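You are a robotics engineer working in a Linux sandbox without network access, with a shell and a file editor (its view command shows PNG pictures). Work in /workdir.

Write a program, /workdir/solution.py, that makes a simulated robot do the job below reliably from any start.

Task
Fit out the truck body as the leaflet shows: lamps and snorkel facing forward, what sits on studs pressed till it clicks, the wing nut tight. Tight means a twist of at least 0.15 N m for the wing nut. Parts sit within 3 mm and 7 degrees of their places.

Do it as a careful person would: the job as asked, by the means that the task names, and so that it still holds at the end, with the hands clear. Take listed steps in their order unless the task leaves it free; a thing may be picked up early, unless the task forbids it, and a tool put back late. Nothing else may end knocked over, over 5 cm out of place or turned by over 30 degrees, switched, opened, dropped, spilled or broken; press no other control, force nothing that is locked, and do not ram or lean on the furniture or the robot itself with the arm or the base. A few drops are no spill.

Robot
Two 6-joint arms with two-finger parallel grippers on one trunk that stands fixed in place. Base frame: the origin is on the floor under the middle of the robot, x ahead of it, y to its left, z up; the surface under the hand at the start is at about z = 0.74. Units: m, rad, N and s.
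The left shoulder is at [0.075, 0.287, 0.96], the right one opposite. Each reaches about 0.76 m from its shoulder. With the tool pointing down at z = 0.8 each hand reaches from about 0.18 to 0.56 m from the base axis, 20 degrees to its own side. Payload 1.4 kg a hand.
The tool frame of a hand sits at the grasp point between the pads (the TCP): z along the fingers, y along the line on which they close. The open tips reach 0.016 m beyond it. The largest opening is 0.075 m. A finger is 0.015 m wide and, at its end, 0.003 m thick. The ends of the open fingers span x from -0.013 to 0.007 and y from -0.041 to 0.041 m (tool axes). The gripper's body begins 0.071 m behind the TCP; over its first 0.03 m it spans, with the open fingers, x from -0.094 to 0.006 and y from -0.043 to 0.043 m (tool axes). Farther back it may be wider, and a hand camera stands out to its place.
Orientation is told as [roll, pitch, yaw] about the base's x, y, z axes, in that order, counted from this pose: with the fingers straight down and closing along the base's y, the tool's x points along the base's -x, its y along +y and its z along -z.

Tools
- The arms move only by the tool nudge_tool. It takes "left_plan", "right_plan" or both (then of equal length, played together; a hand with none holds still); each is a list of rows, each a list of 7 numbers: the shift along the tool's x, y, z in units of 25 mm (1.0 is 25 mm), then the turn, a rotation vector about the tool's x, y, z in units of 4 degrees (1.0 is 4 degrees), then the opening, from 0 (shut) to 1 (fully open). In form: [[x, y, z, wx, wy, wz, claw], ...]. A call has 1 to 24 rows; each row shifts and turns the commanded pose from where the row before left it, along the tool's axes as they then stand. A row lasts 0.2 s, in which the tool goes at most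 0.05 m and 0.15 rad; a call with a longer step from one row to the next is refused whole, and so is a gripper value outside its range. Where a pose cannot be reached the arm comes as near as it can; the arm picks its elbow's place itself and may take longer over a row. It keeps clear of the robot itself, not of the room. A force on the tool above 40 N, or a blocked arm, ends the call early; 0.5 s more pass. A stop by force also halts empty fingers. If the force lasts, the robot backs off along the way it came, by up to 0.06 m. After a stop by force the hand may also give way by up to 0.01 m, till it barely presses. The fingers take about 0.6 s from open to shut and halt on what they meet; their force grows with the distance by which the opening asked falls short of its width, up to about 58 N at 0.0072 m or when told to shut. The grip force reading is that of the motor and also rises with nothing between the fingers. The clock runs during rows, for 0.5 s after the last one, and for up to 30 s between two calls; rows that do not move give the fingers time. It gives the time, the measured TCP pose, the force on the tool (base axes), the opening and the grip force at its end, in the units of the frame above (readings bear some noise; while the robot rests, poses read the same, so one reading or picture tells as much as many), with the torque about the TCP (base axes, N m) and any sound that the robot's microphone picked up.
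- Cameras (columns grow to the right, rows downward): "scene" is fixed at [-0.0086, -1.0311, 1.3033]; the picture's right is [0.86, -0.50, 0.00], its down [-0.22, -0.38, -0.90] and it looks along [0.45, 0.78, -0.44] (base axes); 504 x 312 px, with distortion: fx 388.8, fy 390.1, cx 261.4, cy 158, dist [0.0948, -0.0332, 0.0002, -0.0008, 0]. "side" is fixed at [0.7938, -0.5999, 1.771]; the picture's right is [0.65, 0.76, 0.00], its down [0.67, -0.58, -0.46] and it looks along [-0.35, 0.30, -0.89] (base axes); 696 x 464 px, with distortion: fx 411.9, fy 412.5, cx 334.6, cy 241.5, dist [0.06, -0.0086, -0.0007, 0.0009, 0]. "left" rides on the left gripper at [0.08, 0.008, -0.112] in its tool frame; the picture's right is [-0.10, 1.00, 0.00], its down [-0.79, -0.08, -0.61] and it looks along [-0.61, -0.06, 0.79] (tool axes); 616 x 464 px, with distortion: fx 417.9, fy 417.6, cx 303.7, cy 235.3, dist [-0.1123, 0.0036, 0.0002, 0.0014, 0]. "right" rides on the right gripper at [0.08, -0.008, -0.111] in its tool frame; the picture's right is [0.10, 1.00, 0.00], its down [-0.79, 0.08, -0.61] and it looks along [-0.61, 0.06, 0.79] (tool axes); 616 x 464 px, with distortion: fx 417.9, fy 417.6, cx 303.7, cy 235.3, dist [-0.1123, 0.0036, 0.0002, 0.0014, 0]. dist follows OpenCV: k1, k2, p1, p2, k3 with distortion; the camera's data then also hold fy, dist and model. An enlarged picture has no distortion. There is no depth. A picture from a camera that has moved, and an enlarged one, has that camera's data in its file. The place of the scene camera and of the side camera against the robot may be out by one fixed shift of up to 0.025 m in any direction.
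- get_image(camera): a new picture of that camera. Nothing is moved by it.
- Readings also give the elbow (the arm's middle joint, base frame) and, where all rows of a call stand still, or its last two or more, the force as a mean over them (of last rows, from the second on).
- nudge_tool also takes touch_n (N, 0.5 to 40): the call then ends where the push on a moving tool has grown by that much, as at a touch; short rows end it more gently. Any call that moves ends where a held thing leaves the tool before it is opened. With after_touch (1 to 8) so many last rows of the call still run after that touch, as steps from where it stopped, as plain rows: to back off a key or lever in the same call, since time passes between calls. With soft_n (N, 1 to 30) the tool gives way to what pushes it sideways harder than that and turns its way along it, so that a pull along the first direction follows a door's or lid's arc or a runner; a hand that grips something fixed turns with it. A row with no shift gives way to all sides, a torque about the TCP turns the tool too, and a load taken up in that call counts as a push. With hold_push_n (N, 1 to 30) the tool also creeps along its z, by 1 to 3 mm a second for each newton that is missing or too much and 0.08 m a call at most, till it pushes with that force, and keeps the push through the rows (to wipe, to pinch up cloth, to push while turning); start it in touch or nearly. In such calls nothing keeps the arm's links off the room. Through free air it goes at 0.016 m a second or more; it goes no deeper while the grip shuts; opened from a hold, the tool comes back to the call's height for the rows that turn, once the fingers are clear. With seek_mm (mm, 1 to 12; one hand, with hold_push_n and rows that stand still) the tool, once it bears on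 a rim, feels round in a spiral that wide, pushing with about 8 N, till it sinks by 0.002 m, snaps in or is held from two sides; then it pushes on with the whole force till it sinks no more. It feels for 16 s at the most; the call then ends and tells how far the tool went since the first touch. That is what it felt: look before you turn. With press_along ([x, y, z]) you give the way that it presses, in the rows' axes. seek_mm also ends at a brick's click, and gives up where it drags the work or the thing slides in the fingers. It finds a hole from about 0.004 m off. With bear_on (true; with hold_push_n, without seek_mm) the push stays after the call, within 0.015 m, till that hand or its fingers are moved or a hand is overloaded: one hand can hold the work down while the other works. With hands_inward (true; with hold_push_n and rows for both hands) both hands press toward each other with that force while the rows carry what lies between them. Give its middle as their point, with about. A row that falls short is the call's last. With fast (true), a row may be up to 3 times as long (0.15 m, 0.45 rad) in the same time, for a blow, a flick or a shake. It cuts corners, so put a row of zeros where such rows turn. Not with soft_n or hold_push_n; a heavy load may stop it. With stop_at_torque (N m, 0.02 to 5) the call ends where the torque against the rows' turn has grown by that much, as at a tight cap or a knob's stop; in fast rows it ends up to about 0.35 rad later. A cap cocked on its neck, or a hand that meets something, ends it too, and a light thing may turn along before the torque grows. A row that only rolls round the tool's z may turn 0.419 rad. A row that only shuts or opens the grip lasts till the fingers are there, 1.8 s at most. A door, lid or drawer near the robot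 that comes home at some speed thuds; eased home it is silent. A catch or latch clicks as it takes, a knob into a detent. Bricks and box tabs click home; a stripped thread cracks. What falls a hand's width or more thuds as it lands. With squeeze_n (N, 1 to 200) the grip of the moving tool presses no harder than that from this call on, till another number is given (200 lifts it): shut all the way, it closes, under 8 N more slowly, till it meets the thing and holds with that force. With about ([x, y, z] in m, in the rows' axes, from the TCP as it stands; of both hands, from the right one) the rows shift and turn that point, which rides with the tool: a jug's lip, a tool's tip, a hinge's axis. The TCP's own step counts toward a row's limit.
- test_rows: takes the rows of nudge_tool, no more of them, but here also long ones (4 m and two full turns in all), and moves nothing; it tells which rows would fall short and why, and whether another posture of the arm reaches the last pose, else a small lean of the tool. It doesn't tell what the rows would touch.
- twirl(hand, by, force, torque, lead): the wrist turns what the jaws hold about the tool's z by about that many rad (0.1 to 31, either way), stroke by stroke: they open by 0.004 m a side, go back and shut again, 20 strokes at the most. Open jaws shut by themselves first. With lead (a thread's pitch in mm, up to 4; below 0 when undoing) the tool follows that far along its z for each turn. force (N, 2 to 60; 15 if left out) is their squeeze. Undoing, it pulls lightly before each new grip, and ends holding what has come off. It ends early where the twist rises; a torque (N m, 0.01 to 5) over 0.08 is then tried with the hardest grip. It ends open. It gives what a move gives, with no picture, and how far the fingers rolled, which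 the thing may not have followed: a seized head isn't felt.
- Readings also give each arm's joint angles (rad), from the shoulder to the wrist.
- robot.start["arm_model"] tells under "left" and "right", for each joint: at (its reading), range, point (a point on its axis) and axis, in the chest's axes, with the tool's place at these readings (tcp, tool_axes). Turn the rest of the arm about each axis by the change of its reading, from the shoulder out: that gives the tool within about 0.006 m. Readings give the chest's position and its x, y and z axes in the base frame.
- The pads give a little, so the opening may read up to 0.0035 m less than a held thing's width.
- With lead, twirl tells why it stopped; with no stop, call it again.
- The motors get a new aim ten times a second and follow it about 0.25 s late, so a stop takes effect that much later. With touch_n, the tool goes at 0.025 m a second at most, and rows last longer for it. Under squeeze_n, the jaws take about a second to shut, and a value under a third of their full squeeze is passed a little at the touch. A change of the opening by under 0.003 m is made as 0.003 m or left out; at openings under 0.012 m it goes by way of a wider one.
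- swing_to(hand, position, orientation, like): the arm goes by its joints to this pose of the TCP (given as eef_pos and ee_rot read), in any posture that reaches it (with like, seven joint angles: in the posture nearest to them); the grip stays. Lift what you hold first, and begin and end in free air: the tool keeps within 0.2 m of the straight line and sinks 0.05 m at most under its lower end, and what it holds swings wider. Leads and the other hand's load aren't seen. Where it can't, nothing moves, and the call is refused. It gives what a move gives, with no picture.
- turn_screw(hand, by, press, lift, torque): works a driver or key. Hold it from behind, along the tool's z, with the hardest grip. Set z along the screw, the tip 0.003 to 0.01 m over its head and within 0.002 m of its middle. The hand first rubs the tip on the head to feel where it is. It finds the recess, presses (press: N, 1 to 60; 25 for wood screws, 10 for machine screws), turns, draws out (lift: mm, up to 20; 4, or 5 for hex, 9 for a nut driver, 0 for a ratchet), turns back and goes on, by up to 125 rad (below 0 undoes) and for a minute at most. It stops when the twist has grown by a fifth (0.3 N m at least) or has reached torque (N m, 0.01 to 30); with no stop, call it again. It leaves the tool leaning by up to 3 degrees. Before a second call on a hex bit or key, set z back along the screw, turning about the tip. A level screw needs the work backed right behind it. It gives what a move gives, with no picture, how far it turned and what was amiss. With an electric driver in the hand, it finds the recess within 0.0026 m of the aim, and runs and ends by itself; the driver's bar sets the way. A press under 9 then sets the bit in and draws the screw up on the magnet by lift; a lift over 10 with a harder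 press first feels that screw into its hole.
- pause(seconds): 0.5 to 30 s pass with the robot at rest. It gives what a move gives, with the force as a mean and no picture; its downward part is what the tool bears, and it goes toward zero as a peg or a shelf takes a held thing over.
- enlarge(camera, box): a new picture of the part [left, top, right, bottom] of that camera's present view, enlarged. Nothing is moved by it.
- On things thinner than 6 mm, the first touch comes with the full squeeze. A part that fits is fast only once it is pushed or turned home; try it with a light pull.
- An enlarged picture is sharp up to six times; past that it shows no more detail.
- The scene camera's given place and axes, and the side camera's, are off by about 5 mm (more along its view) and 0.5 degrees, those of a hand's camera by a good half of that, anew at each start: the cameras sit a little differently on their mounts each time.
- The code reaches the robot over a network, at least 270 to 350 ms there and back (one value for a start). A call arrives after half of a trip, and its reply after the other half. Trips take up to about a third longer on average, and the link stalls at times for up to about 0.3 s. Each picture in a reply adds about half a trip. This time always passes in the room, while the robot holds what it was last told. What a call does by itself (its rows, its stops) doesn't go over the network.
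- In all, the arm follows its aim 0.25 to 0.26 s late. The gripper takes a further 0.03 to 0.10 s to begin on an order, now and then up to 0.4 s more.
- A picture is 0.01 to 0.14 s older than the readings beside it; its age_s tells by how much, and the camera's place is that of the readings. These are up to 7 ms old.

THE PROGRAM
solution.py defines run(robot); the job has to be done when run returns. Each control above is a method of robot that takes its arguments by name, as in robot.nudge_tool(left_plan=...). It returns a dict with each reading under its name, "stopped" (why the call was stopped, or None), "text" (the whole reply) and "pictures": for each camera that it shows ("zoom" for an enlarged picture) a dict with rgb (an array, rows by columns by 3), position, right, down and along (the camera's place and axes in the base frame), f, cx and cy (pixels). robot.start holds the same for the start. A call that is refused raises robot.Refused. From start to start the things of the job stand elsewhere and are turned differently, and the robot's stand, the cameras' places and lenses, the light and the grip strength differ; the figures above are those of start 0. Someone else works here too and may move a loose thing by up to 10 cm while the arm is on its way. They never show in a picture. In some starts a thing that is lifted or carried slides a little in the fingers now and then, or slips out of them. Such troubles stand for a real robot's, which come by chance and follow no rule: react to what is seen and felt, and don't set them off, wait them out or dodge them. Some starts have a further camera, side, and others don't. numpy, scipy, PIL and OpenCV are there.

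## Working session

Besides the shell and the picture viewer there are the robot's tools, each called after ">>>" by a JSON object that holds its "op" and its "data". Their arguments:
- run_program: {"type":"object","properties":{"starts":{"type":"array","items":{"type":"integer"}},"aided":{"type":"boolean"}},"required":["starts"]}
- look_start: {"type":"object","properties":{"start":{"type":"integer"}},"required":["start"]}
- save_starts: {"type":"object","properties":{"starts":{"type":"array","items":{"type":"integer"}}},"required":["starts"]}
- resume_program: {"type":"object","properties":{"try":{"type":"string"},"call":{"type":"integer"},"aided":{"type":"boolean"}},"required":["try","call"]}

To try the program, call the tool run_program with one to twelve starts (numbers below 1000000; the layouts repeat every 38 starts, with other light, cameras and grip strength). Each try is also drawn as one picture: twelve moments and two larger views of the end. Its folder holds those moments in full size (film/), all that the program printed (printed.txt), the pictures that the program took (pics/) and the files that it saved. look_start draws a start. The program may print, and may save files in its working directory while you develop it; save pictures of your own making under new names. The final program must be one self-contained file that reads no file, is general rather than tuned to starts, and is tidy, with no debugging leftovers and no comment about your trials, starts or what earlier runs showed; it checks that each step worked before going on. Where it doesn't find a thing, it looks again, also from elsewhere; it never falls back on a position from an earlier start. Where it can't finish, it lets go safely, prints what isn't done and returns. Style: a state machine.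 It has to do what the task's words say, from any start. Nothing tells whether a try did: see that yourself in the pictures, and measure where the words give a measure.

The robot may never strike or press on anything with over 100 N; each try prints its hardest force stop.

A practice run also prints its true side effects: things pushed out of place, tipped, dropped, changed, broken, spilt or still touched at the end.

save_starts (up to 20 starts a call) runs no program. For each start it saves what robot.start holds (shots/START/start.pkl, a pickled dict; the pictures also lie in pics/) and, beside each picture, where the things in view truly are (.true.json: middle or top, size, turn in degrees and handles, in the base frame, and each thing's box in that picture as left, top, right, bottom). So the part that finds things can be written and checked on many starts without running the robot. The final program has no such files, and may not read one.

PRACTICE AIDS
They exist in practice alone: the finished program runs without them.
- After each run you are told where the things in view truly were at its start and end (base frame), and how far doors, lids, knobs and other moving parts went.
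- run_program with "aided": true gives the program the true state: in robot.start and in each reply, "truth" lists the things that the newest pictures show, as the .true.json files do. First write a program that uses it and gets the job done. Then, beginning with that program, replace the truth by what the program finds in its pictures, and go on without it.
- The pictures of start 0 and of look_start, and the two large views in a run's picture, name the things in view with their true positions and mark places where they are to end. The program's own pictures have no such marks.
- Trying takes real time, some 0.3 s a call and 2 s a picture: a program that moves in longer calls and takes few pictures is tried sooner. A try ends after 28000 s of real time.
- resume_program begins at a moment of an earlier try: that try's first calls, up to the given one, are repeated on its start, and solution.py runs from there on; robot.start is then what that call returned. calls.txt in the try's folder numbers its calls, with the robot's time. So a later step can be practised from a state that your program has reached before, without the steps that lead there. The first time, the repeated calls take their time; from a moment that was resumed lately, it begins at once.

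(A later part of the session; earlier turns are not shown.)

View /workdir/tmp/b.png

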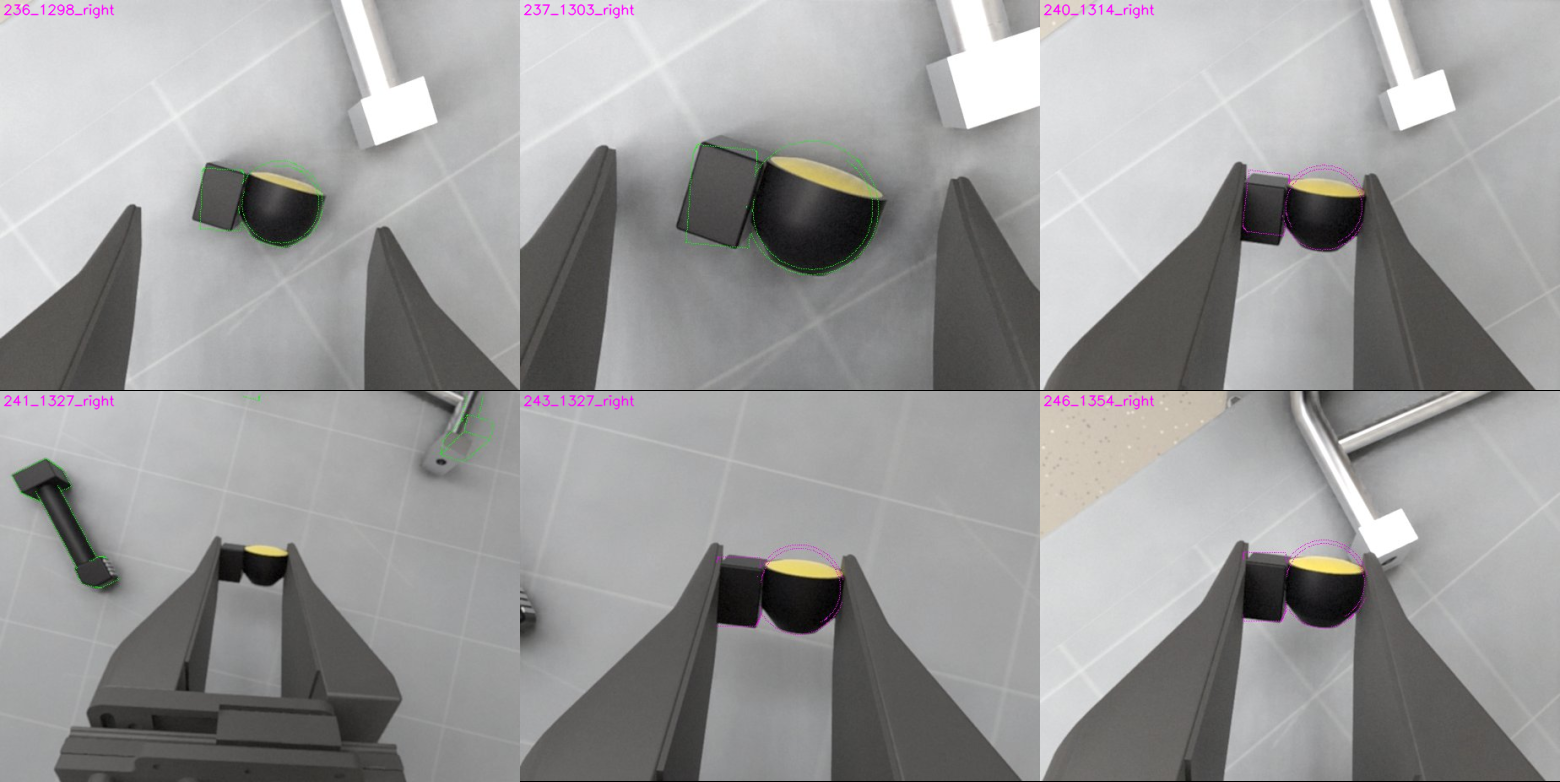

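View /workdir/tmp/a.png

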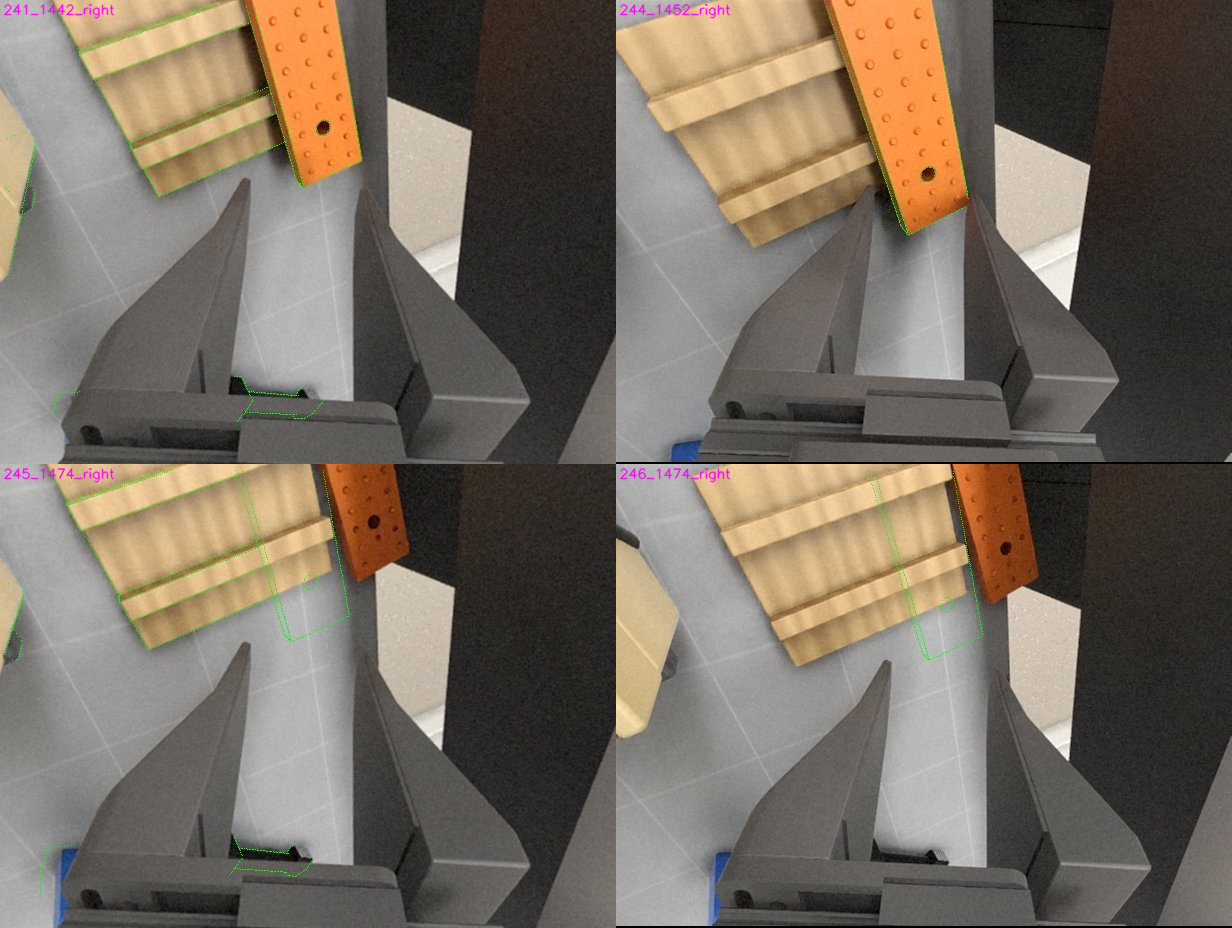

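```bash
cd /workdir && grep -nE "identify.*lamp" runs/058_start70/log.txt | cut -c1-190; sed -n 854,882p runs/058_start70/log.txt | grep -v -e grid -e '->' | cut -c1-150;  sed -n 1163,1179p runs/058_start70/log.txt | grep -v -e grid | cut -c1-150; grep -h -A22 "TAKE board .*\[-\?[0-9]*\.[0-9]* " runs/05[4-8]*/log.txt | grep -E "TAKE|shut" | cut -c1-130
```

```text
31:   0.0   identify left ('lamp',) [0.25 -0.11 0.75] lamp q 0.83 l 1.97 shown 1.00 room 18.16 [0.26 -0.11 0.75]
35:   0.0   identify left ('lamp',) [0.30 -0.03 0.75] lamp q 0.22 l -0.20 shown 1.00 room 1.02 [0.30 -0.04 0.75]
38:   0.0   identify left ('lamp',) [0.28 -0.00 0.75] lamp q 0.30 l -0.30 shown 1.00 room 0.69 [0.28 0.01 0.75]
69:   0.0   identify right ('lamp',) [0.30 -0.34 0.75] lamp q 0.82 l 1.99 shown 1.00 room 40.00 [0.30 -0.33 0.75]
99:  43.2   identify left ('lamp',) [0.29 0.34 0.75] lamp q 0.22 l -0.44 shown 1.00 room 40.00 [0.29 0.34 0.75]
102:  43.2   identify left ('lamp',) [0.28 0.34 0.75] lamp q 0.25 l -0.61 shown 1.00 room 40.00 [0.28 0.34 0.75]
124:  63.4   identify right ('lamp',) [0.24 -0.44 0.75] lamp q 0.86 l 1.91 shown 1.00 room 40.00 [0.24 -0.44 0.75]
128:  63.4   identify right ('lamp',) [0.39 -0.66 0.75] lamp q 0.83 l 1.93 shown 1.00 room 40.00 [0.39 -0.65 0.75]
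 825.1 TAKE lamp right (2.5, 0, 18.6) [0 0.97 -0.26] lean 37.63 q [-0.08 0.69 2.27 0.54 2.13 -0.92]
 839.3    see right bull bar  0.70 175.76 20.49 [0.91 0.18 0.58 0.55 1.32 -0.59]
 839.3    see right snorkel  0.85 221.01 0.52 [0.49 0.76 -0.11 -0.30 0.02 0.10]
 839.3    see right lamp  0.74 161.08 3.25 [2.54 -0.31 0.60 -0.70 0.17 0.64]
 839.3    see right lamp  0.87 154.00 4.46 [1.49 -0.25 0.17 -0.37 -1.86 1.14]
 843.1    see right lamp wide 0.88 161.01 2.33 [1.08 0.12 0.10 -0.24 -1.79 0.34]
 845.5     trim 5.94 [-7 0 0 -29 -10 -8] [-5 -1 -0 -4 -0 -9]
 847.2     trim 5.35 [-3 0 0 -24 -11 0] [1 0 -1 -0 -2 -0]
 848.8     trim 5.08 [-4 0 0 -23 -12 0] [-1 0 -1 0 -0 0]
 850.5     trim 4.98 [-4 0 0 -23 -12 0] [-3 -0 -0 -0 0 -1]
 852.2     trim 5.27 [0 0 0 -22 -12 0] [1 -0 -0 0 -0 0]
 852.2   settled 5 5.27
 854.9    see right lamp wide 0.25 174.70 1.19 [0.15 0.93 -0.11 0.31 -0.24 -0.38]
 854.9    see right lamp wide 0.51 145.96 12.78 [4.33 -11.31 -0.34 -12.75 0.66 1.37]
 858.1     trim 8.22 [-31 0 -29 37 -47 138] [-34 -0 -41 37 -63 134]
 859.8     trim 4.57 [-19 6 -13 27 -12 0] [-16 9 -18 29 -24 1]
 861.4     trim 3.13 [-12 5 -11 18 0 0] [-15 8 -17 20 -0 -2]
 863.1     trim 1.53 [0 7 -7 13 0 10] [0 2 -6 13 -0 9]
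 863.1   settled 4 1.29
 864.8   shut 13.20 of 20.00 57.40 [0.36 -0.62 -0.98 1.26 -1.78 -0.03]
 864.8 TROUBLE fetch the fingers missed the lamp
 869.8 == keep 434 2  wall 761 cpu 165 span [-0.20 -0.83 0.42 0.45]
 869.8 BERTH [0.44 0.24] [0.44 0.24] []
1282.1 == keep 620 4  wall 1005 cpu 222 span [-0.20 -0.83 0.43 0.45]
1282.1 PLAN lamp direct inf best 7.15 further 5.34 take 0.15 final 0.09 211
1282.1 TAKE lamp right (2, 0, 14.3) [0 0 1] lean 23.20 q [-0.66 0.72 1.96 0.83 1.61 -0.07]
1293.3    finger right 0.78 0.41 4.21 [0.93 -0.08 0.41]
1293.3    see right bull bar  0.33 58.99 1.02 [1.03 -0.03 0.48 -0.23 0.08 0.06]
1293.3    see right snorkel  0.49 124.75 0.56 [0.76 0.93 -0.32 0.03 -0.61 -0.04]
1293.3    see right lamp wide 0.47 173.01 3.78 [1.85 -4.80 -5.80 -3.40 0.25 -1.62]
1293.3    -> v232_1293_right.jpg
1293.3    see right lamp wide 0.52 174.98 2.06 [0.94 0.17 0.11 0.10 1.22 -1.64]
1293.3    -> v233_1293_right.jpg
1293.3    see right lamp wide 0.48 174.71 1.62 [1.51 0.26 0.00 0.11 0.92 -1.93]
1293.3    -> v234_1293_right.jpg
1298.1    see right lamp wide 0.51 174.12 4.21 [-0.56 0.35 -1.05 2.08 -1.58 -1.04]
1298.1    -> v235_1298_right.jpg
1298.1    see right lamp wide 0.48 178.38 1.38 [-0.90 0.37 -1.08 2.02 -1.72 -0.88]
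1298.1    -> v236_1298_right.jpg
1633.6 TAKE board left (0, 0, 5) [0 1 0] lean 0.48 q [-0.93 0.72 1.69 0.66 1.56 0.62]
1705.9 TAKE board left (0, 0, 5) [0 1 0] lean 0.14 q [-0.84 0.83 1.49 0.75 1.57 0.72]
1735.2   shut 26.80 of 28.00 51.30 [-0.46 -0.32 -0.67 0.87 -0.80 0.54]
 549.9 TAKE board right (0, 0, 5) [0 1 0] lean 0.90 q [0.97 0.79 1.60 0.81 1.57 -0.35]
 761.0 TAKE board right (0, 0, 5) [0 1 0] lean 0.51 q [0.80 0.61 1.90 0.59 1.58 -0.62]
 816.7   shut 26.60 of 28.00 58.90 [-0.16 0.12 -0.72 -0.22 -0.17 -0.69]
 848.4 TAKE board right (0, 0, 5) [0 1 0] lean 0.18 q [0.69 0.67 1.78 0.64 1.58 -0.72]
2170.6 TAKE board right (0, 0, 5) [0 1 0] lean 7.16 q [-0.88 0.71 1.74 0.68 1.73 1.80]
2287.3 TAKE board right (0, 0, 5) [0 1 0] lean 2.98 q [-0.64 0.66 1.89 0.60 1.62 0.20]
 181.0 TAKE board left (0, 0, 5) [0 1 0] lean 0.50 q [-1.00 0.99 1.20 0.97 1.56 0.61]
 265.6 TAKE board right (0, 0, 5) [0 1 0] lean 0.31 q [0.77 0.80 1.56 0.77 1.57 -0.81]
 299.5   shut 26.90 of 28.00 53.70 [0.30 -0.64 -0.26 -0.05 -0.09 0.14]
1385.3 TAKE board right (0, 0, 5) [0 1 0] lean 0.07 q [1.06 1.01 1.20 0.91 1.56 -0.37]
1479.0 TAKE board right (0, 0, 5) [0 1 0] lean 0.17 q [-0.66 0.98 1.27 0.89 1.58 1.80]
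 402.2 TAKE board right (0, 0, 5) [0 1 0] lean 0.53 q [0.88 0.98 1.24 0.96 1.59 -0.96]
 455.8   shut 26.90 of 28.00 57.90 [0.62 0.12 0.53 -0.22 0.08 -0.73]
 486.1 TAKE board right (0, 0, 5) [0 1 0] lean 0.56 q [0.83 1.18 0.83 1.16 1.58 -1.02]
 514.7   shut 27.00 of 28.00 57.50 [-0.02 -0.14 -0.39 0.08 -0.51 1.53]
3400.4 TAKE board right (0, 0, 5) [0 1 0] lean 7.39 q [-0.45 0.91 1.46 0.79 1.71 -1.76]
3430.1   shut 26.90 of 28.00 58.00 [0.12 0.23 0.30 -0.17 0.90 -0.36]
3469.3 TAKE board right (0, 0, 5) [0 1 0] lean 0.38 q [-1.03 1.09 1.07 1.03 1.59 1.81]
3493.0   shut 26.90 of 28.00 57.70 [-0.77 0.38 0.11 0.30 -0.16 0.01]
1079.1 TAKE board left (0, 0, 5) [0 1 0] lean 7.51 q [-0.76 0.39 2.26 0.44 1.64 0.64]
1115.3   shut 26.60 of 28.00 51.50 [0.34 0.75 -0.23 0.09 -0.27 0.35]
 258.5 TAKE board right (0, 0, 5) [0 1 0] lean 0.03 q [0.88 0.98 1.24 0.96 1.57 -0.96]
 301.4   shut 27.00 of 28.00 58.30 [-0.39 -0.38 0.04 0.00 -0.45 0.78]
 329.5 TAKE board left (0, 0, 5) [0 1 0] lean 0.48 q [-0.74 0.94 1.25 0.85 1.57 0.56]
1303.5 TAKE board right (0, 0, 5) [0 1 0] lean 0.05 q [-0.50 0.95 1.34 0.91 1.59 -1.58]
1526.4 TAKE board left (0, 0, 5) [0 1 0] lean 0.01 q [-0.04 0.49 2.16 0.40 1.56 1.51]
1554.3   shut 26.80 of 28.00 58.00 [0.38 0.52 -0.62 -0.21 -0.15 -0.33]
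 158.4 TAKE board left (0, 0, 5) [0 1 0] lean 0.22 q [0.04 0.46 2.17 0.51 1.57 -1.49]
 192.7   shut 26.90 of 28.00 53.60 [-0.47 -0.17 0.19 -0.07 0.31 0.31]
 215.4 TAKE board left (0, 0, 5) [0 1 0] lean 0.08 q [0.02 0.59 1.94 0.60 1.57 -1.51]
1430.7 TAKE board left (0, 0, 5) [0 1 0] lean 0.01 q [0.47 0.97 1.29 0.88 1.56 0.10]
1451.8   shut 26.90 of 28.00 54.40 [0.92 -0.37 -0.08 -0.47 0.06 0.13]
1494.3 TAKE board left (0, 0, 5) [0 1 0] lean 0.16 q [0.65 0.98 1.27 0.89 1.56 0.97]
 152.5 TAKE board right (0, 0, 5) [0 1 0] lean 0.36 q [0.82 0.98 1.21 0.94 1.56 -0.70]
 239.4 TAKE board right (0, 0, 5) [0 1 0] lean 0.33 q [0.75 1.13 0.92 1.08 1.55 -0.77]
1911.7 TAKE board right (0, 0, 5) [0 1 0] lean 7.36 q [-0.55 0.75 1.68 0.73 1.44 -1.78]
1987.0 TAKE board right (0, 0, 5) [0 1 0] lean 0.04 q [-0.55 1.00 1.23 0.90 1.57 -1.73]
  82.6 TAKE board left (0, 0, 5) [0 1 0] lean 0.21 q [-0.84 0.83 1.47 0.77 1.57 0.72]
 169.9 TAKE board left (0, 0, 5) [0 1 0] lean 0.34 q [-0.94 0.73 1.67 0.67 1.56 0.62]
1460.4 TAKE board left (0, 0, 5) [0 1 0] lean 0.34 q [0.64 0.77 1.64 0.66 1.55 0.61]
1485.4   shut 26.80 of 28.00 51.30 [0.17 -0.46 -0.58 -0.19 0.17 -0.04]
1522.0 TAKE board left (0, 0, 5) [0 1 0] lean 0.26 q [0.40 1.12 0.98 0.98 1.55 -1.78]
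 125.8 TAKE board right (0, 0, 5) [0 1 0] lean 0.22 q [0.83 0.50 2.11 0.57 1.58 -0.63]
 157.4   shut 26.70 of 28.00 57.30 [-0.01 0.05 -0.50 0.22 -0.05 -0.09]
 188.0 TAKE board left (0, 0, 5) [0 1 0] lean 7.37 q [-1.03 1.04 1.07 0.92 1.69 0.61]
 218.1   shut 26.70 of 28.00 57.00 [0.56 -0.38 -0.66 0.69 -0.22 -0.31]
 251.8 TAKE board left (0, 0, 5) [0 1 0] lean 0.06 q [-0.07 0.40 2.36 0.39 1.61 1.17]
 288.9   shut 26.70 of 28.00 56.70 [-0.57 -0.37 -0.30 0.27 -0.65 0.05]
1657.1 TAKE board left (0, 0, 5) [0 1 0] lean 0.08 q [0.36 0.31 2.50 0.34 1.60 -1.24]
1685.3   shut 27.00 of 28.00 56.90 [0.17 -0.28 -0.09 -0.08 -0.50 -1.43]
1722.3 TAKE board right (0, 0, 5) [0 1 0] lean 0.08 q [-0.77 1.06 1.12 1.01 1.59 -0.82]
1747.5   shut 26.70 of 28.00 56.40 [-0.11 0.25 0.52 0.84 1.24 -0.34]
1775.9 TAKE board left (0, 0, 5) [0 1 0] lean 0.04 q [-0.77 1.04 1.16 0.95 1.62 -0.76]
1811.8   shut 26.70 of 28.00 56.90 [0.65 -0.02 -0.78 -1.00 -0.94 -0.91]
 196.1 TAKE board left (0, 0, 5) [0 1 0] lean 0.37 q [-0.87 0.90 1.36 0.90 1.60 0.77]
 236.2   shut 27.10 of 28.00 53.80 [0.44 -0.49 0.71 -0.04 0.33 0.94]
 261.4 TAKE board left (0, 0, 5) [0 1 0] lean 0.55 q [-0.80 1.05 1.09 1.01 1.59 0.83]
 287.5   shut 27.10 of 28.00 53.80 [-0.50 -0.44 0.61 -0.49 1.09 0.20]
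1198.9 TAKE board left (0, 0, 5) [0 1 0] lean 0.06 q [-0.01 0.57 2.05 0.53 1.59 1.74]
1225.2   shut 27.10 of 28.00 53.80 [0.93 0.19 -0.59 -0.71 -0.18 -0.76]
1251.5 TAKE board left [25.00 -0.01 7.00] [-0.11 0.99 0.00] lean 0.00 q [0.26 0.85 1.53 0.78 1.58 -1.36]
1281.8   shut 27.10 of 29.00 54.10 [-0.40 -0.29 0.02 0.61 1.01 0.68]
1573.7 TAKE board left (0, 0, 5) [0 1 0] lean 0.32 q [-0.02 1.08 1.08 1.00 1.59 1.28]
1650.4 TAKE board left [0.28 0.01 6.98] [0.01 1.00 -0.00] lean 8.00 q [-0.21 1.28 0.70 1.14 1.46 1.84]
1723.8 TAKE board left (0, 0, 5) [0 1 0] lean 0.12 q [0.18 1.07 1.09 0.99 1.58 -1.42]
  73.7 TAKE board right (0, 0, 5) [0 1 0] lean 0.50 q [0.78 0.86 1.43 0.85 1.58 -0.81]
 111.3 TAKE board right (0, 0, 5) [0 1 0] lean 0.45 q [0.78 0.85 1.44 0.85 1.58 -0.81]
 140.4 TAKE board left (0, 0, 5) [0 1 0] lean 0.40 q [-0.89 1.04 1.09 0.98 1.55 0.68]
 174.3   shut 27.00 of 28.00 56.90 [-0.48 0.07 -0.62 0.50 -0.38 -1.11]
 198.9 TAKE board right (0, 0, 5) [0 1 0] lean 0.74 q [0.71 0.99 1.17 0.97 1.58 -0.88]
 220.8   shut 0.00 of 28.00 43.70 [-0.03 0.52 -0.12 -0.03 0.02 0.02]
 226.0 TAKE board right (0, 0, 5) [0 1 0] lean 0.64 q [0.71 1.00 1.16 0.98 1.58 -0.88]
 248.1   shut 0.00 of 28.00 29.40 [0.06 0.20 -0.05 0.17 0.18 -0.20]
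 253.1 TAKE board right (0, 0, 5) [0 1 0] lean 7.78 q [0.67 0.90 1.33 0.83 1.47 -0.91]
1712.8 TAKE board left (0, 0, 5) [0 1 0] lean 0.15 q [0.09 0.90 1.44 0.79 1.55 -1.03]
1754.7   shut 27.00 of 28.00 56.80 [-0.12 0.37 0.33 -0.14 0.08 0.61]
2203.9 TAKE board left (0, 0, 5) [0 1 0] lean 0.14 q [0.08 1.20 0.84 1.10 1.55 1.70]
2230.6   shut 27.00 of 28.00 56.90 [-0.45 0.09 0.10 0.33 1.48 0.67]
2276.3 TAKE board right (0, 0, 5) [0 1 0] lean 7.43 q [-0.32 0.88 1.44 0.84 1.71 1.65]
2298.3   shut 26.70 of 28.00 56.40 [-0.36 0.51 -0.22 -0.16 -0.13 -1.09]
2323.7 TAKE board left (0, 0, 5) [0 1 0] lean 0.01 q [-1.00 1.20 0.83 1.08 1.56 1.74]
 117.8 TAKE board right (0, 0, 5) [0 1 0] lean 0.10 q [0.87 0.89 1.41 0.91 1.55 -0.46]
 179.8 TAKE board left (0, 0, 5) [0 1 0] lean 0.20 q [-0.88 0.91 1.33 0.85 1.56 0.93]
 200.4   shut 26.80 of 28.00 54.40 [-0.18 -0.79 -0.43 0.29 -0.18 -0.01]
1303.9 TAKE board right (0, 0, 5) [0 1 0] lean 0.18 q [-0.83 1.03 1.18 1.00 1.57 -0.25]
1329.8   shut 27.10 of 28.00 54.00 [0.63 0.45 0.90 -0.04 -0.08 -0.57]
1367.4 TAKE board left (0, 0, 5) [0 1 0] lean 0.16 q [0.05 0.28 2.53 0.27 1.56 -1.50]
1413.4 TAKE board right (0, 0, 5) [0 1 0] lean 7.55 q [1.07 1.22 0.79 1.07 1.53 -0.13]
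1446.9 TAKE board right [42.42 -0.86 5.98] [0.31 0.95 0.00] lean 8.00 q [1.12 0.90 1.36 0.81 1.50 -0.46]
1532.7 TAKE board left (0, 0, 5) [0 1 0] lean 0.01 q [-0.97 1.08 1.08 0.99 1.61 -0.28]
1620.2 TAKE board right [-42.81 -1.58 5.93] [0.45 -0.89 0.00] lean 16.00 q [0.77 0.61 2.04 0.55 1.28 1.53]
1689.2 TAKE board left (0, 0, 5) [0 1 0] lean 7.46 q [-0.95 1.17 0.94 1.09 1.73 -1.17]
1173.3 TAKE board left (0, 0, 5) [0 1 0] lean 0.12 q [-0.95 0.55 2.03 0.54 1.56 0.60]
1214.4   shut 27.10 of 28.00 57.00 [0.32 -0.16 -0.14 -0.23 -0.06 0.79]
1264.3 TAKE board left [0.58 0.36 6.88] [-0.06 -0.98 0.21] lean 19.91 q [-0.82 0.38 2.33 0.06 1.60 0.82]
1339.1 TAKE board left (0, 0, 5) [0 1 0] lean 0.57 q [0.35 1.12 1.00 1.00 1.53 -0.52]
1363.9   shut 26.80 of 28.00 56.60 [-1.32 -0.66 0.12 -0.15 0.22 0.57]
1000.8 TAKE board right (0, 0, 5) [0 1 0] lean 0.77 q [1.01 0.64 1.84 0.58 1.55 -0.72]
1092.8 TAKE board right [42.87 -2.18 5.22] [0.05 0.91 0.41] lean 24.00 q [1.01 0.87 1.50 0.91 1.21 -0.70]
1127.7   shut 27.40 of 26.00 58.00 [-0.54 0.15 -0.60 0.90 0.51 0.45]
1571.6 TAKE board right (0, 0, 5) [0 1 0] lean 7.67 q [1.02 0.80 1.59 0.84 1.59 -0.30]
1692.2 TAKE board right (0, 0, 5) [0 1 0] lean 29.94 q [0.78 0.43 2.29 -0.09 1.31 -0.49]
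1731.4   shut 26.60 of 28.00 59.10 [-0.04 0.16 0.01 -0.19 0.27 -0.02]
1773.7 TAKE board right (0, 0, 5) [0 1 0] lean 7.49 q [-0.57 1.12 1.02 0.99 1.46 1.37]
1805.3   shut 26.90 of 28.00 59.20 [-0.26 0.88 -0.03 0.03 -0.03 1.19]
1418.2 TAKE board left (0, 0, 5) [0 1 0] lean 7.49 q [-0.76 0.33 2.37 0.32 1.68 0.66]
1570.9 TAKE board left [-42.82 -1.93 5.57] [0.36 -0.91 -0.21] lean 19.91 q [-0.88 0.75 1.81 0.87 1.77 0.23]
1616.2   shut 27.50 of 32.00 50.00 [-0.30 0.09 -0.92 0.57 -0.13 0.11]
1647.2 TAKE board left [0.05 0.12 7.00] [-0.09 0.99 -0.06] lean 0.00 q [-0.10 0.28 2.55 0.30 1.61 1.47]
1677.3   shut 26.90 of 29.00 50.00 [-0.22 -0.34 0.32 -0.23 -0.38 0.91]
1706.9 TAKE board left (0, 0, 5) [0 1 0] lean 0.09 q [0.06 0.28 2.56 0.29 1.60 -1.09]
1728.1   shut 26.90 of 28.00 50.20 [0.28 -0.24 0.20 0.38 1.08 0.13]
 236.4 TAKE board left (0, 0, 5) [0 1 0] lean 0.20 q [-0.77 0.93 1.32 0.85 1.57 -1.78]
 330.3 TAKE board left (0, 0, 5) [0 1 0] lean 0.92 q [-0.76 1.12 0.93 1.01 1.56 -1.77]
1926.0 TAKE board left (0, 0, 5) [0 1 0] lean 7.40 q [0.41 0.62 1.93 0.42 1.60 0.37]
2007.3 TAKE board left (0, 0, 5) [0 1 0] lean 0.15 q [0.16 1.06 1.12 0.92 1.55 0.15]
 265.6 TAKE board right (0, 0, 5) [0 1 0] lean 0.32 q [0.68 0.73 1.70 0.69 1.55 -1.19]
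 386.2 TAKE board right (0, 0, 5) [0 1 0] lean 0.72 q [0.49 0.52 2.08 0.51 1.56 1.77]
1885.6 TAKE board right (0, 0, 5) [0 1 0] lean 0.21 q [-1.04 0.93 1.37 0.82 1.55 1.79]
1921.7   shut 26.90 of 28.00 53.00 [-0.07 -0.01 -0.39 -0.27 -0.56 -0.27]
1968.1 TAKE board right (0, 0, 5) [0 1 0] lean 1.80 q [-0.93 0.76 1.72 0.61 1.54 1.60]
2069.8 TAKE board right (0, 0, 5) [0 1 0] lean 0.36 q [-0.86 0.88 1.47 0.77 1.56 1.41]
 797.4 TAKE board right (0, 0, 5) [0 1 0] lean 0.77 q [1.08 0.87 1.42 0.80 1.55 -0.48]
 881.4 TAKE board right [-1.49 -0.24 6.41] [-0.30 0.93 0.20] lean 49.12 q [0.88 0.56 2.23 -0.15 0.80 -0.70]
 951.8 TAKE board right (0, 0, 5) [0 1 0] lean 0.37 q [-1.03 0.89 1.43 0.76 1.58 -0.24]
 981.6   shut 26.90 of 28.00 57.00 [-0.20 -0.05 0.44 -0.14 0.13 0.13]
 104.1 TAKE board left (0, 0, 5) [0 1 0] lean 0.29 q [-0.82 0.87 1.44 0.81 1.58 1.10]
 136.2   shut 27.00 of 28.00 54.00 [-0.17 0.27 -0.47 0.60 -0.86 -0.29]
 167.7 TAKE board left (0, 0, 5) [0 1 0] lean 0.56 q [-0.78 1.03 1.11 0.96 1.58 1.14]
 194.0   shut 27.00 of 28.00 54.90 [0.59 -0.21 0.28 -0.22 -0.06 -0.12]
1481.5 TAKE board left (0, 0, 5) [0 1 0] lean 0.29 q [0.58 0.90 1.42 0.80 1.56 -1.80]
1550.0 TAKE board left (0, 0, 5) [0 1 0] lean 0.42 q [0.59 1.08 1.07 0.96 1.56 -1.77]
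1580.6   shut 27.00 of 28.00 53.70 [-0.06 -0.45 0.23 -0.17 0.36 0.85]
1360.4 TAKE board left (0, 0, 5) [0 1 0] lean 0.38 q [-0.90 0.63 1.89 0.61 1.57 0.07]
1426.2 TAKE board right [-25.81 0.03 6.83] [-0.05 -1.00 -0.00] lean 24.00 q [0.70 0.58 2.18 0.33 1.16 1.78]
1454.8   shut 27.40 of 29.00 53.40 [-0.01 0.17 0.13 0.14 0.06 0.66]
1482.6 TAKE board left (0, 0, 5) [0 1 0] lean 7.54 q [-0.93 1.18 0.87 0.95 1.57 -0.09]
 209.5 TAKE board right (0, 0, 5) [0 1 0] lean 0.15 q [0.97 0.87 1.43 0.79 1.60 -0.61]
 283.1 TAKE board right (0, 0, 5) [0 1 0] lean 0.10 q [0.89 0.98 1.20 0.90 1.60 -0.68]
1705.5 TAKE board right (0, 0, 5) [0 1 0] lean 0.09 q [-0.74 0.81 1.58 0.70 1.62 -1.74]
1794.9 TAKE board right (0, 0, 5) [0 1 0] lean 0.14 q [-0.61 1.04 1.14 0.91 1.62 -1.66]
 136.0 TAKE board left (0, 0, 5) [0 1 0] lean 0.45 q [-1.00 1.20 0.79 1.13 1.61 0.39]
 212.4 TAKE board left (0, 0, 5) [0 1 0] lean 7.41 q [-0.89 1.09 0.99 0.91 1.66 0.49]
 368.0 TAKE board left (0, 0, 5) [0 1 0] lean 0.11 q [-0.26 0.45 2.27 0.40 1.60 -1.80]
 403.4   shut 27.00 of 28.00 51.20 [0.61 -0.25 0.18 0.28 0.15 -0.18]
 429.1 TAKE board left (0, 0, 5) [0 1 0] lean 0.09 q [0.25 0.66 1.89 0.57 1.60 -0.31]
 446.6   shut 27.00 of 28.00 51.30 [-0.13 -0.09 0.45 0.13 0.08 0.36]
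1546.7 TAKE board left (0, 0, 5) [0 1 0] lean 0.32 q [0.35 0.72 1.77 0.62 1.59 0.45]
1593.1 TAKE board right (0, 0, 5) [0 1 0] lean 7.55 q [0.98 1.12 0.97 0.91 1.51 -0.47]
1676.2 TAKE board left (0, 0, 5) [0 1 0] lean 0.41 q [0.31 1.20 0.82 1.08 1.60 -1.86]
1699.4   shut 27.00 of 28.00 50.90 [0.75 0.03 -0.03 0.29 -0.11 0.47]
1730.2 TAKE board right (0, 0, 5) [0 1 0] lean 0.04 q [1.05 1.15 0.95 1.03 1.58 -0.53]
1765.5   shut 27.00 of 28.00 51.20 [-0.06 -0.30 0.03 -0.79 -0.04 -0.26]
 119.2 TAKE board right (0, 0, 5) [0 1 0] lean 7.62 q [0.86 0.98 1.20 0.84 1.57 -0.28]
 158.6 TAKE board right (0, 0, 5) [0 1 0] lean 7.62 q [0.86 0.99 1.18 0.85 1.57 -0.27]
 223.5 TAKE board right (0, 0, 5) [0 1 0] lean 0.14 q [0.97 1.10 0.99 1.06 1.59 -0.17]
1454.3 TAKE board right (0, 0, 5) [0 1 0] lean 0.05 q [-0.30 0.78 1.67 0.70 1.61 0.80]
1930.9 TAKE board right (0, 0, 5) [0 1 0] lean 0.19 q [-0.78 0.80 1.62 0.74 1.62 1.72]
2003.2 TAKE board right (0, 0, 5) [0 1 0] lean 0.05 q [0.25 1.19 0.87 1.11 1.60 1.77]
2029.3   shut 27.10 of 28.00 55.20 [-0.13 -0.54 0.20 0.02 0.38 1.42]
1253.1 TAKE board right (0, 0, 5) [0 1 0] lean 0.37 q [1.00 0.67 1.81 0.70 1.57 -0.71]
1333.0 TAKE board left [36.11 -4.11 7.45] [0.90 0.39 -0.21] lean 33.95 q [-0.74 0.65 2.15 0.29 2.15 -1.14]
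1370.0 TAKE board right [42.75 -2.16 5.23] [0.11 0.91 0.40] lean 24.00 q [0.99 0.91 1.46 1.06 1.22 -0.65]
2320.7 TAKE board right [-43.56 -0.08 5.92] [0.16 -0.99 0.01] lean 16.00 q [0.55 0.52 2.30 0.44 1.30 1.30]
  85.2 TAKE board right (0, 0, 5) [0 1 0] lean 7.39 q [0.94 0.67 1.80 0.61 1.43 -1.08]
 127.4   shut 26.90 of 28.00 54.00 [0.48 0.33 0.60 -0.12 0.15 -0.37]
 164.5 TAKE board right (0, 0, 5) [0 1 0] lean 0.32 q [0.93 0.87 1.43 0.84 1.55 -1.09]
 203.6   shut 26.90 of 28.00 53.90 [0.76 0.13 0.21 0.60 1.12 -0.40]
 951.2 TAKE board right (0, 0, 5) [0 1 0] lean 7.45 q [-1.08 0.97 1.32 0.84 1.43 1.51]
1027.8 TAKE board right (0, 0, 5) [0 1 0] lean 0.42 q [-0.71 0.99 1.25 0.89 1.56 1.12]
1055.2   shut 26.90 of 28.00 53.70 [-0.76 0.41 -0.28 0.29 -0.83 -0.21]
 163.4 TAKE board right (0, 0, 5) [0 1 0] lean 0.54 q [0.49 0.52 2.09 0.52 1.55 1.77]
 198.5   shut 26.80 of 28.00 53.20 [-0.29 0.22 -0.38 -0.46 -0.63 -0.21]
 230.9 TAKE board right (0, 0, 5) [0 1 0] lean 7.38 q [0.73 0.80 1.61 0.77 1.67 -1.14]
1769.9 TAKE board right (0, 0, 5) [0 1 0] lean 0.18 q [-0.70 1.00 1.23 0.89 1.56 -0.04]
1796.9   shut 26.80 of 28.00 53.40 [-0.99 0.27 -0.43 0.56 0.04 -0.20]
1841.8 TAKE board right (0, 0, 5) [0 1 0] lean 7.71 q [0.87 1.24 0.79 1.07 1.42 1.83]
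1322.7 TAKE board right (0, 0, 5) [0 1 0] lean 7.53 q [1.03 0.76 1.68 0.85 1.65 -0.68]
1354.8   shut 26.80 of 28.00 52.50 [0.36 0.24 0.78 -0.34 -0.05 0.21]
1428.3 TAKE board right [42.14 -2.98 4.80] [0.33 0.85 0.40] lean 25.22 q [0.98 0.98 1.36 1.14 1.23 -0.45]
1456.8   shut 0.00 of 28.00 41.30 [0.01 -0.10 -0.30 0.40 0.44 0.95]
1462.2 TAKE board right [42.15 -2.98 4.79] [0.33 0.85 0.41] lean 25.22 q [0.98 0.97 1.36 1.15 1.22 -0.45]
 120.4 TAKE board right (0, 0, 5) [0 1 0] lean 0.85 q [0.93 0.72 1.71 0.67 1.58 -0.63]
 157.6   shut 26.90 of 28.00 57.60 [0.50 -0.27 -0.42 -0.10 -0.07 -0.53]
 191.2 TAKE board right [-0.01 0.41 6.96] [-0.03 0.98 -0.21] lean 12.00 q [0.91 0.72 1.72 0.54 1.74 -0.69]
1382.0 TAKE board right (0, 0, 5) [0 1 0] lean 0.06 q [-0.70 0.77 1.67 0.68 1.59 -1.48]
1408.7   shut 26.90 of 28.00 58.20 [-0.33 -0.50 0.12 0.04 -0.50 0.60]
1446.1 TAKE board right (0, 0, 5) [0 1 0] lean 0.55 q [-1.04 1.07 1.11 0.93 1.60 1.53]
1472.2   shut 26.90 of 28.00 57.90 [0.11 -0.25 0.07 0.15 0.87 1.12]
  79.0 TAKE board left (0, 0, 5) [0 1 0] lean 0.70 q [-0.83 0.73 1.72 0.71 1.56 0.40]
 155.6 TAKE board left (0, 0, 5) [0 1 0] lean 7.47 q [-0.69 0.69 1.75 0.59 1.63 0.54]
1504.1 TAKE board left (0, 0, 5) [0 1 0] lean 0.17 q [0.52 0.77 1.69 0.70 1.55 -0.14]
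1525.7 TAKE board left (0, 0, 5) [0 1 0] lean 0.33 q [0.41 0.99 1.27 0.90 1.56 -1.64]
1608.1 TAKE board left [42.69 0.95 6.00] [-0.31 0.95 -0.00] lean 0.00 q [0.47 0.88 1.48 0.80 1.55 -0.53]
1634.7   shut 26.70 of 31.00 59.20 [0.91 -0.24 0.45 -0.04 -0.21 -0.31]
1651.9 TAKE board left (0, 0, 5) [0 1 0] lean 7.54 q [0.47 0.78 1.70 0.78 1.63 -0.58]
1565.5 TAKE board left (0, 0, 5) [0 1 0] lean 0.68 q [-0.93 0.83 1.49 0.76 1.58 0.28]
1659.6 TAKE board left (0, 0, 5) [0 1 0] lean 1.57 q [-1.05 0.80 1.57 0.71 1.56 0.16]
1688.6   shut 26.90 of 28.00 56.80 [0.54 0.05 0.09 0.19 -0.06 -0.11]
  69.1 TAKE board right (0, 0, 5) [0 1 0] lean 7.58 q [0.88 1.24 0.69 1.08 1.50 -0.52]
 142.3 TAKE board left (0, 0, 5) [0 1 0] lean 0.24 q [-0.60 0.93 1.32 0.89 1.60 1.12]
1384.2 TAKE board right (0, 0, 5) [0 1 0] lean 0.31 q [-0.49 0.74 1.73 0.64 1.59 -1.11]
1410.4   shut 26.90 of 28.00 53.10 [0.57 0.10 0.16 0.45 0.65 -0.57]
1446.1 TAKE board left (0, 0, 5) [0 1 0] lean 7.44 q [0.01 0.44 2.26 0.44 1.72 1.59]
1470.3   shut 26.90 of 28.00 53.10 [0.00 -1.02 0.05 0.08 -0.20 -0.05]
1497.6 TAKE board right (0, 0, 5) [0 1 0] lean 0.02 q [1.02 1.15 0.93 1.04 1.57 -1.89]
1530.2   shut 26.90 of 28.00 52.20 [-0.30 0.48 0.33 -0.30 0.18 0.19]
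 222.2 TAKE board left (0, 0, 5) [0 1 0] lean 7.59 q [-0.84 0.71 1.78 0.77 1.49 1.13]
 262.9   shut 27.00 of 28.00 53.50 [-0.19 0.10 -0.33 -0.13 0.36 -0.46]
 289.2 TAKE board right (0, 0, 5) [0 1 0] lean 0.65 q [1.07 1.09 1.02 1.05 1.56 -0.07]
1423.8 TAKE board right (0, 0, 5) [0 1 0] lean 0.09 q [-0.86 0.68 1.86 0.61 1.59 0.82]
1448.8   shut 27.00 of 28.00 53.90 [0.08 0.57 -0.44 0.09 -0.32 -0.45]
1506.2 TAKE board left (0, 0, 5) [0 1 0] lean 0.18 q [0.49 0.45 2.28 0.45 1.58 -0.97]
1526.8   shut 27.00 of 28.00 54.00 [-0.04 0.02 -0.49 -0.15 -0.14 -0.80]
1552.3 TAKE board right (0, 0, 5) [0 1 0] lean 0.06 q [1.08 1.08 1.08 0.99 1.57 -1.83]
1588.7   shut 27.00 of 28.00 53.60 [0.03 -0.16 0.00 0.50 -0.46 0.88]
 183.2 TAKE board right (0, 0, 5) [0 1 0] lean 0.46 q [1.00 0.89 1.40 0.82 1.59 -0.63]
 259.1 TAKE board right (0, 0, 5) [0 1 0] lean 0.30 q [0.92 0.99 1.20 0.93 1.59 -0.73]
 286.9   shut 26.90 of 28.00 59.90 [-0.04 0.07 -0.49 0.16 0.06 -0.16]
1659.3 TAKE board right (0, 0, 5) [0 1 0] lean 7.52 q [-0.80 0.84 1.53 0.65 1.69 0.69]
1684.0   shut 26.90 of 28.00 60.30 [-0.34 0.29 -0.80 0.35 -0.73 -0.02]
1730.8 TAKE board right (0, 0, 5) [0 1 0] lean 0.14 q [-0.22 1.06 1.12 0.94 1.60 -1.55]
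1757.5   shut 26.90 of 28.00 60.30 [0.10 -0.30 -0.39 -0.29 -1.74 -0.59]
```

```bash
cd /workdir && sed -n '2280,2345p;2560,2690p' runs/058_start75/log.txt | grep -v -e grid -e trim -e 'see .* \(truck\|rack\|lamp\|board\|case\|cooler\|fuel\|water\|ext\|pallet\|snork\|winch\|bull\|leaf\)' -e case | cut -c1-180 | awk 'NR<110'
```

```text
2696.4    see left tyre  0.75 596.10 4.49 [-1.05 -0.29 -0.04 -0.16 0.09 0.34]
2696.4    -> v387_2696_left.jpg
2696.4    -> v388_2696_left.jpg
2701.2   settled 0 1.03
2703.5   landed -1.89 [-4.12 -3.94 -1.48 -0.43 0.77 -0.44]
2709.1    -> v389_2709_left.jpg
2709.1 == keep 1302 13  wall 1709 cpu 261 span [-0.10 -0.74 0.47 0.55]
2709.1 BERTH [0.38 -0.12] [0.42 -0.08] ['nut']
2709.1 PLAN nut direct inf best inf further 0.00 take inf final 0.38 121
2709.1 PLAN rescue nut 2.30 14.33
2709.1 TAKE nut left [-6.19 0.93 6.88] [0.36 -0.29 0.89] lean 51.29 q [-0.19 1.32 0.84 0.16 1.41 -0.62]
2729.8    see left nut  0.84 95.26 2.62 [0.34 0.09 -0.20 1.10 -0.74 -1.02]
2729.8    -> v390_2729_left.jpg
2729.8    see left nut wide 0.86 92.68 1.02 [0.14 -0.08 -0.08 0.55 -0.46 -1.04]
2729.8    -> v391_2729_left.jpg
2733.8    see left nut wide 0.82 93.07 1.01 [-0.12 -0.79 -0.59 0.76 0.12 -0.87]
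2733.8    -> v392_2733_left.jpg
2736.4   settled 1 0.89
2739.3    see left nut wide 0.69 86.89 2.18 [0.88 0.32 -1.04 -0.00 -0.73 -0.07]
2739.3    -> v393_2739_left.jpg
2739.3   settled 0 0.72
2741.6   shut 0.00 of 12.00 46.20 [-0.66 -1.92 -0.54 0.66 -0.13 -0.24]
2741.6 TROUBLE fetch the fingers missed the nut
2746.8 == keep 1317 13  wall 1733 cpu 270 span [-0.10 -0.74 0.47 0.55]
2746.8 BERTH [0.38 -0.12] [0.44 -0.08] ['nut']
2746.8 PLAN nut direct inf best inf further 0.00 take inf final 0.50 121
2746.8 PLAN rescue nut 2.81 14.67
2746.8 TAKE nut left [-3.81 -1.71 9.73] [0.07 -0.61 0.79] lean 49.74 q [-0.19 1.38 0.68 0.27 1.48 -0.17]
2762.5    finger left 0.75 0.41 3.51 [-0.05 0.51 -0.84]
2762.5    see left nut wide 0.56 101.78 6.04 [-0.63 0.24 -2.97 2.11 0.57 -2.73]
2762.5    -> v394_2762_left.jpg
2762.5    see left nut wide 0.62 97.41 12.87 [-0.85 0.28 0.47 -0.05 1.07 -3.46]
2762.5    -> v395_2762_left.jpg
2766.8    see left nut wide 0.57 99.01 1.63 [0.42 -1.98 -2.39 1.11 -0.25 0.44]
2766.8    -> v396_2766_left.jpg
2766.8    see left nut wide 0.54 98.20 0.52 [0.47 -1.53 -2.28 2.33 -0.04 0.12]
2766.8    -> v397_2766_left.jpg
2771.8   settled 2 0.97
2774.6    see left nut wide 0.62 101.89 8.77 [0.55 -1.60 -0.69 -1.64 -1.49 -3.88]
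2774.6    -> v398_2774_left.jpg
2780.5   settled 3 1.23
2782.4   shut 0.00 of 24.00 43.90 [0.03 0.20 -1.01 0.99 0.54 -0.45]
2782.4 TROUBLE fetch the fingers missed the nut
2787.7 == keep 1336 13  wall 1761 cpu 281 span [-0.10 -0.74 0.47 0.55]
2787.7 BERTH [0.38 -0.12] [0.44 -0.08] []
2787.7 PLAN tow [5.32 5.27 3.08]
2806.3 TAKE truck right (-105, -92.4, 80) [0 1 0] lean 7.43 q [1.01 0.72 1.47 1.03 1.64 -0.59]
2819.1    see right tyre  0.85 109.05 4.84 [-2.11 -3.68 2.25 0.21 -0.82 -1.40]
2819.1    -> v399_2819_right.jpg
3101.9 == keep 1478 15  wall 1966 cpu 318 span [-0.10 -0.74 0.47 0.55]
3101.9 PLAN tyre direct 0.51 best 0.51 further 0.00 take 0.20 final 0.15 1
3101.9 TAKE tyre left (0, 0, 28) [0 1 0] lean 14.63 q [-0.08 1.05 1.05 0.85 1.56 -0.08]
3113.1    see left tyre  0.76 542.70 7.30 [-0.58 0.65 -0.04 0.10 0.34 0.33]
3113.1    -> v443_3113_left.jpg
3113.1    see left tyre  0.77 555.70 13.11 [-0.32 0.20 0.24 0.15 0.29 -1.22]
3113.1    -> v444_3113_left.jpg
3117.3    see left tyre  0.77 532.86 9.84 [-0.96 -0.13 0.76 0.21 0.42 -1.02]
3117.3    -> v445_3117_left.jpg
3119.7   settled 1 1.18
3122.4    see left tyre  0.76 524.72 4.50 [-1.01 0.04 0.70 0.29 0.31 -0.53]
3122.4    -> v446_3122_left.jpg
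3126.7   settled 2 0.59
3128.2   shut 15.00 of 16.00 59.90 [-0.03 -0.06 -0.59 -0.01 -0.23 0.20]
3130.5    see left tyre wide 0.76 491.28 1.36 [-0.86 0.34 0.91 0.21 0.37 0.09]
3130.5    -> v447_3130_left.jpg
3130.5   in hand [-0.04 0.13 0.18 -0.22 0.58 -0.13] [0.42 0.23 0.39 0.39 0.39 0.47]
3130.5 FIT tyre left lean 15.56 q [-0.43 0.65 1.52 0.75 1.63 0.16]
3147.8   !! nudge_tool stopped in row 6 (left hand): the held thing left the tool; the commanded pose is now the measured one ['stopped in row 6 (left hand): the held thing left th
3147.8 TROUBLE fit the left arm was stopped
3147.8 scan left [0.01 0.39 1.30 1.31 1.58 0.15] 42.13 100.89 ['tyre']
3153.0    see left nut wide 0.52 84.91 18.03 [5.17 -25.11 -12.00 -4.89 0.14 0.03]
3153.0   identify left ('rack', 'tyre', 'snorkel') [0.54 0.26 0.75] tyre q 0.76 l 1.39 shown 1.00 room 24.58 [0.55 0.25 0.76]
3153.0    see left tyre wide 0.78 526.09 3.04 [-0.68 0.12 1.26 0.12 0.76 -0.71]
3153.0    -> v448_3153_left.jpg
3153.0    -> v449_3153_left.jpg
3153.0 == keep 1503 15  wall 1994 cpu 323 span [-0.10 -0.74 0.48 0.55]
3153.0 BERTH [0.40 -0.04] [0.40 -0.04] []
3153.0 PLAN tyre direct 0.52 best 0.52 further 0.00 take 0.19 final 0.15 1
3153.0 TAKE tyre left (0, 0, 28) [0 1 0] lean 14.70 q [-0.09 1.02 1.11 0.81 1.59 0.06]
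3166.9    see left tyre  0.75 542.41 7.27 [-1.12 0.19 0.67 -0.01 0.43 -1.23]
3166.9    -> v450_3166_left.jpg
3166.9    see left tyre  0.76 544.62 1.41 [-0.81 0.01 0.75 -0.07 0.29 -0.19]
3166.9    -> v451_3166_left.jpg
3171.0    see left tyre  0.77 517.90 6.06 [-0.76 -0.17 0.98 0.02 0.31 -0.91]
3171.0    -> v452_3171_left.jpg
3171.0   settled 0 0.60
3174.7    see left tyre  0.74 529.46 4.01 [-0.96 -0.27 0.99 -0.02 0.21 0.16]
3174.7    -> v453_3174_left.jpg
3174.7   settled 0 0.75
3176.9   shut 14.60 of 16.00 60.10 [0.59 -0.16 -0.51 0.09 -0.13 0.31]
3179.3    see left tyre wide 0.75 510.51 1.99 [-0.82 0.10 1.23 -0.07 0.23 0.23]
3179.3    -> v454_3179_left.jpg
3179.3   in hand [-0.72 0.06 -0.01 -0.05 0.39 -0.42] [0.41 0.23 0.39 0.39 0.39 0.44]
3179.3 FIT tyre left lean 15.37 q [-0.43 0.70 1.42 0.96 1.84 1.21]
3190.5    see left tyre  0.72 451.47 11.43 [0.12 -1.05 0.98 -0.07 -0.10 0.29]
3190.5    -> v455_3190_left.jpg
3190.5    see left tyre  0.72 442.40 1.49 [-0.18 -0.23 0.45 -0.29 -0.13 -0.10]
3190.5    -> v456_3190_left.jpg
3190.5   hover 9.46 [-1.71 0.81 77.20 -0.26 0.41 0.60] [0.37 0.21 0.38 0.25 0.25 0.31]
3195.7    see left tyre  0.69 457.12 3.14 [-0.29 -0.24 -0.10 -0.09 0.02 -0.24]
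3195.7    -> v457_3195_left.jpg
3195.7   hover 4.74 [-2.41 -3.22 44.54 -1.16 0.43 0.06] [0.35 0.21 0.37 0.22 0.22 0.26]
3200.4   settled 2 0.40
3200.4    see left tyre  0.70 432.26 1.61 [-0.36 0.10 0.09 0.14 -0.02 0.01]
3200.4    -> v458_3200_left.jpg
3200.4   hover 0.60 [0.62 1.12 44.99 -0.31 -0.08 0.72] [0.32 0.18 0.33 0.19 0.19 0.23]
3204.2   landed [-0.94 -1.37 33.55 -1.65 0.67 0.73] F [-0.10 0.10 0.70]
3204.2   sink 33.55
3209.6   sink 1.30
```

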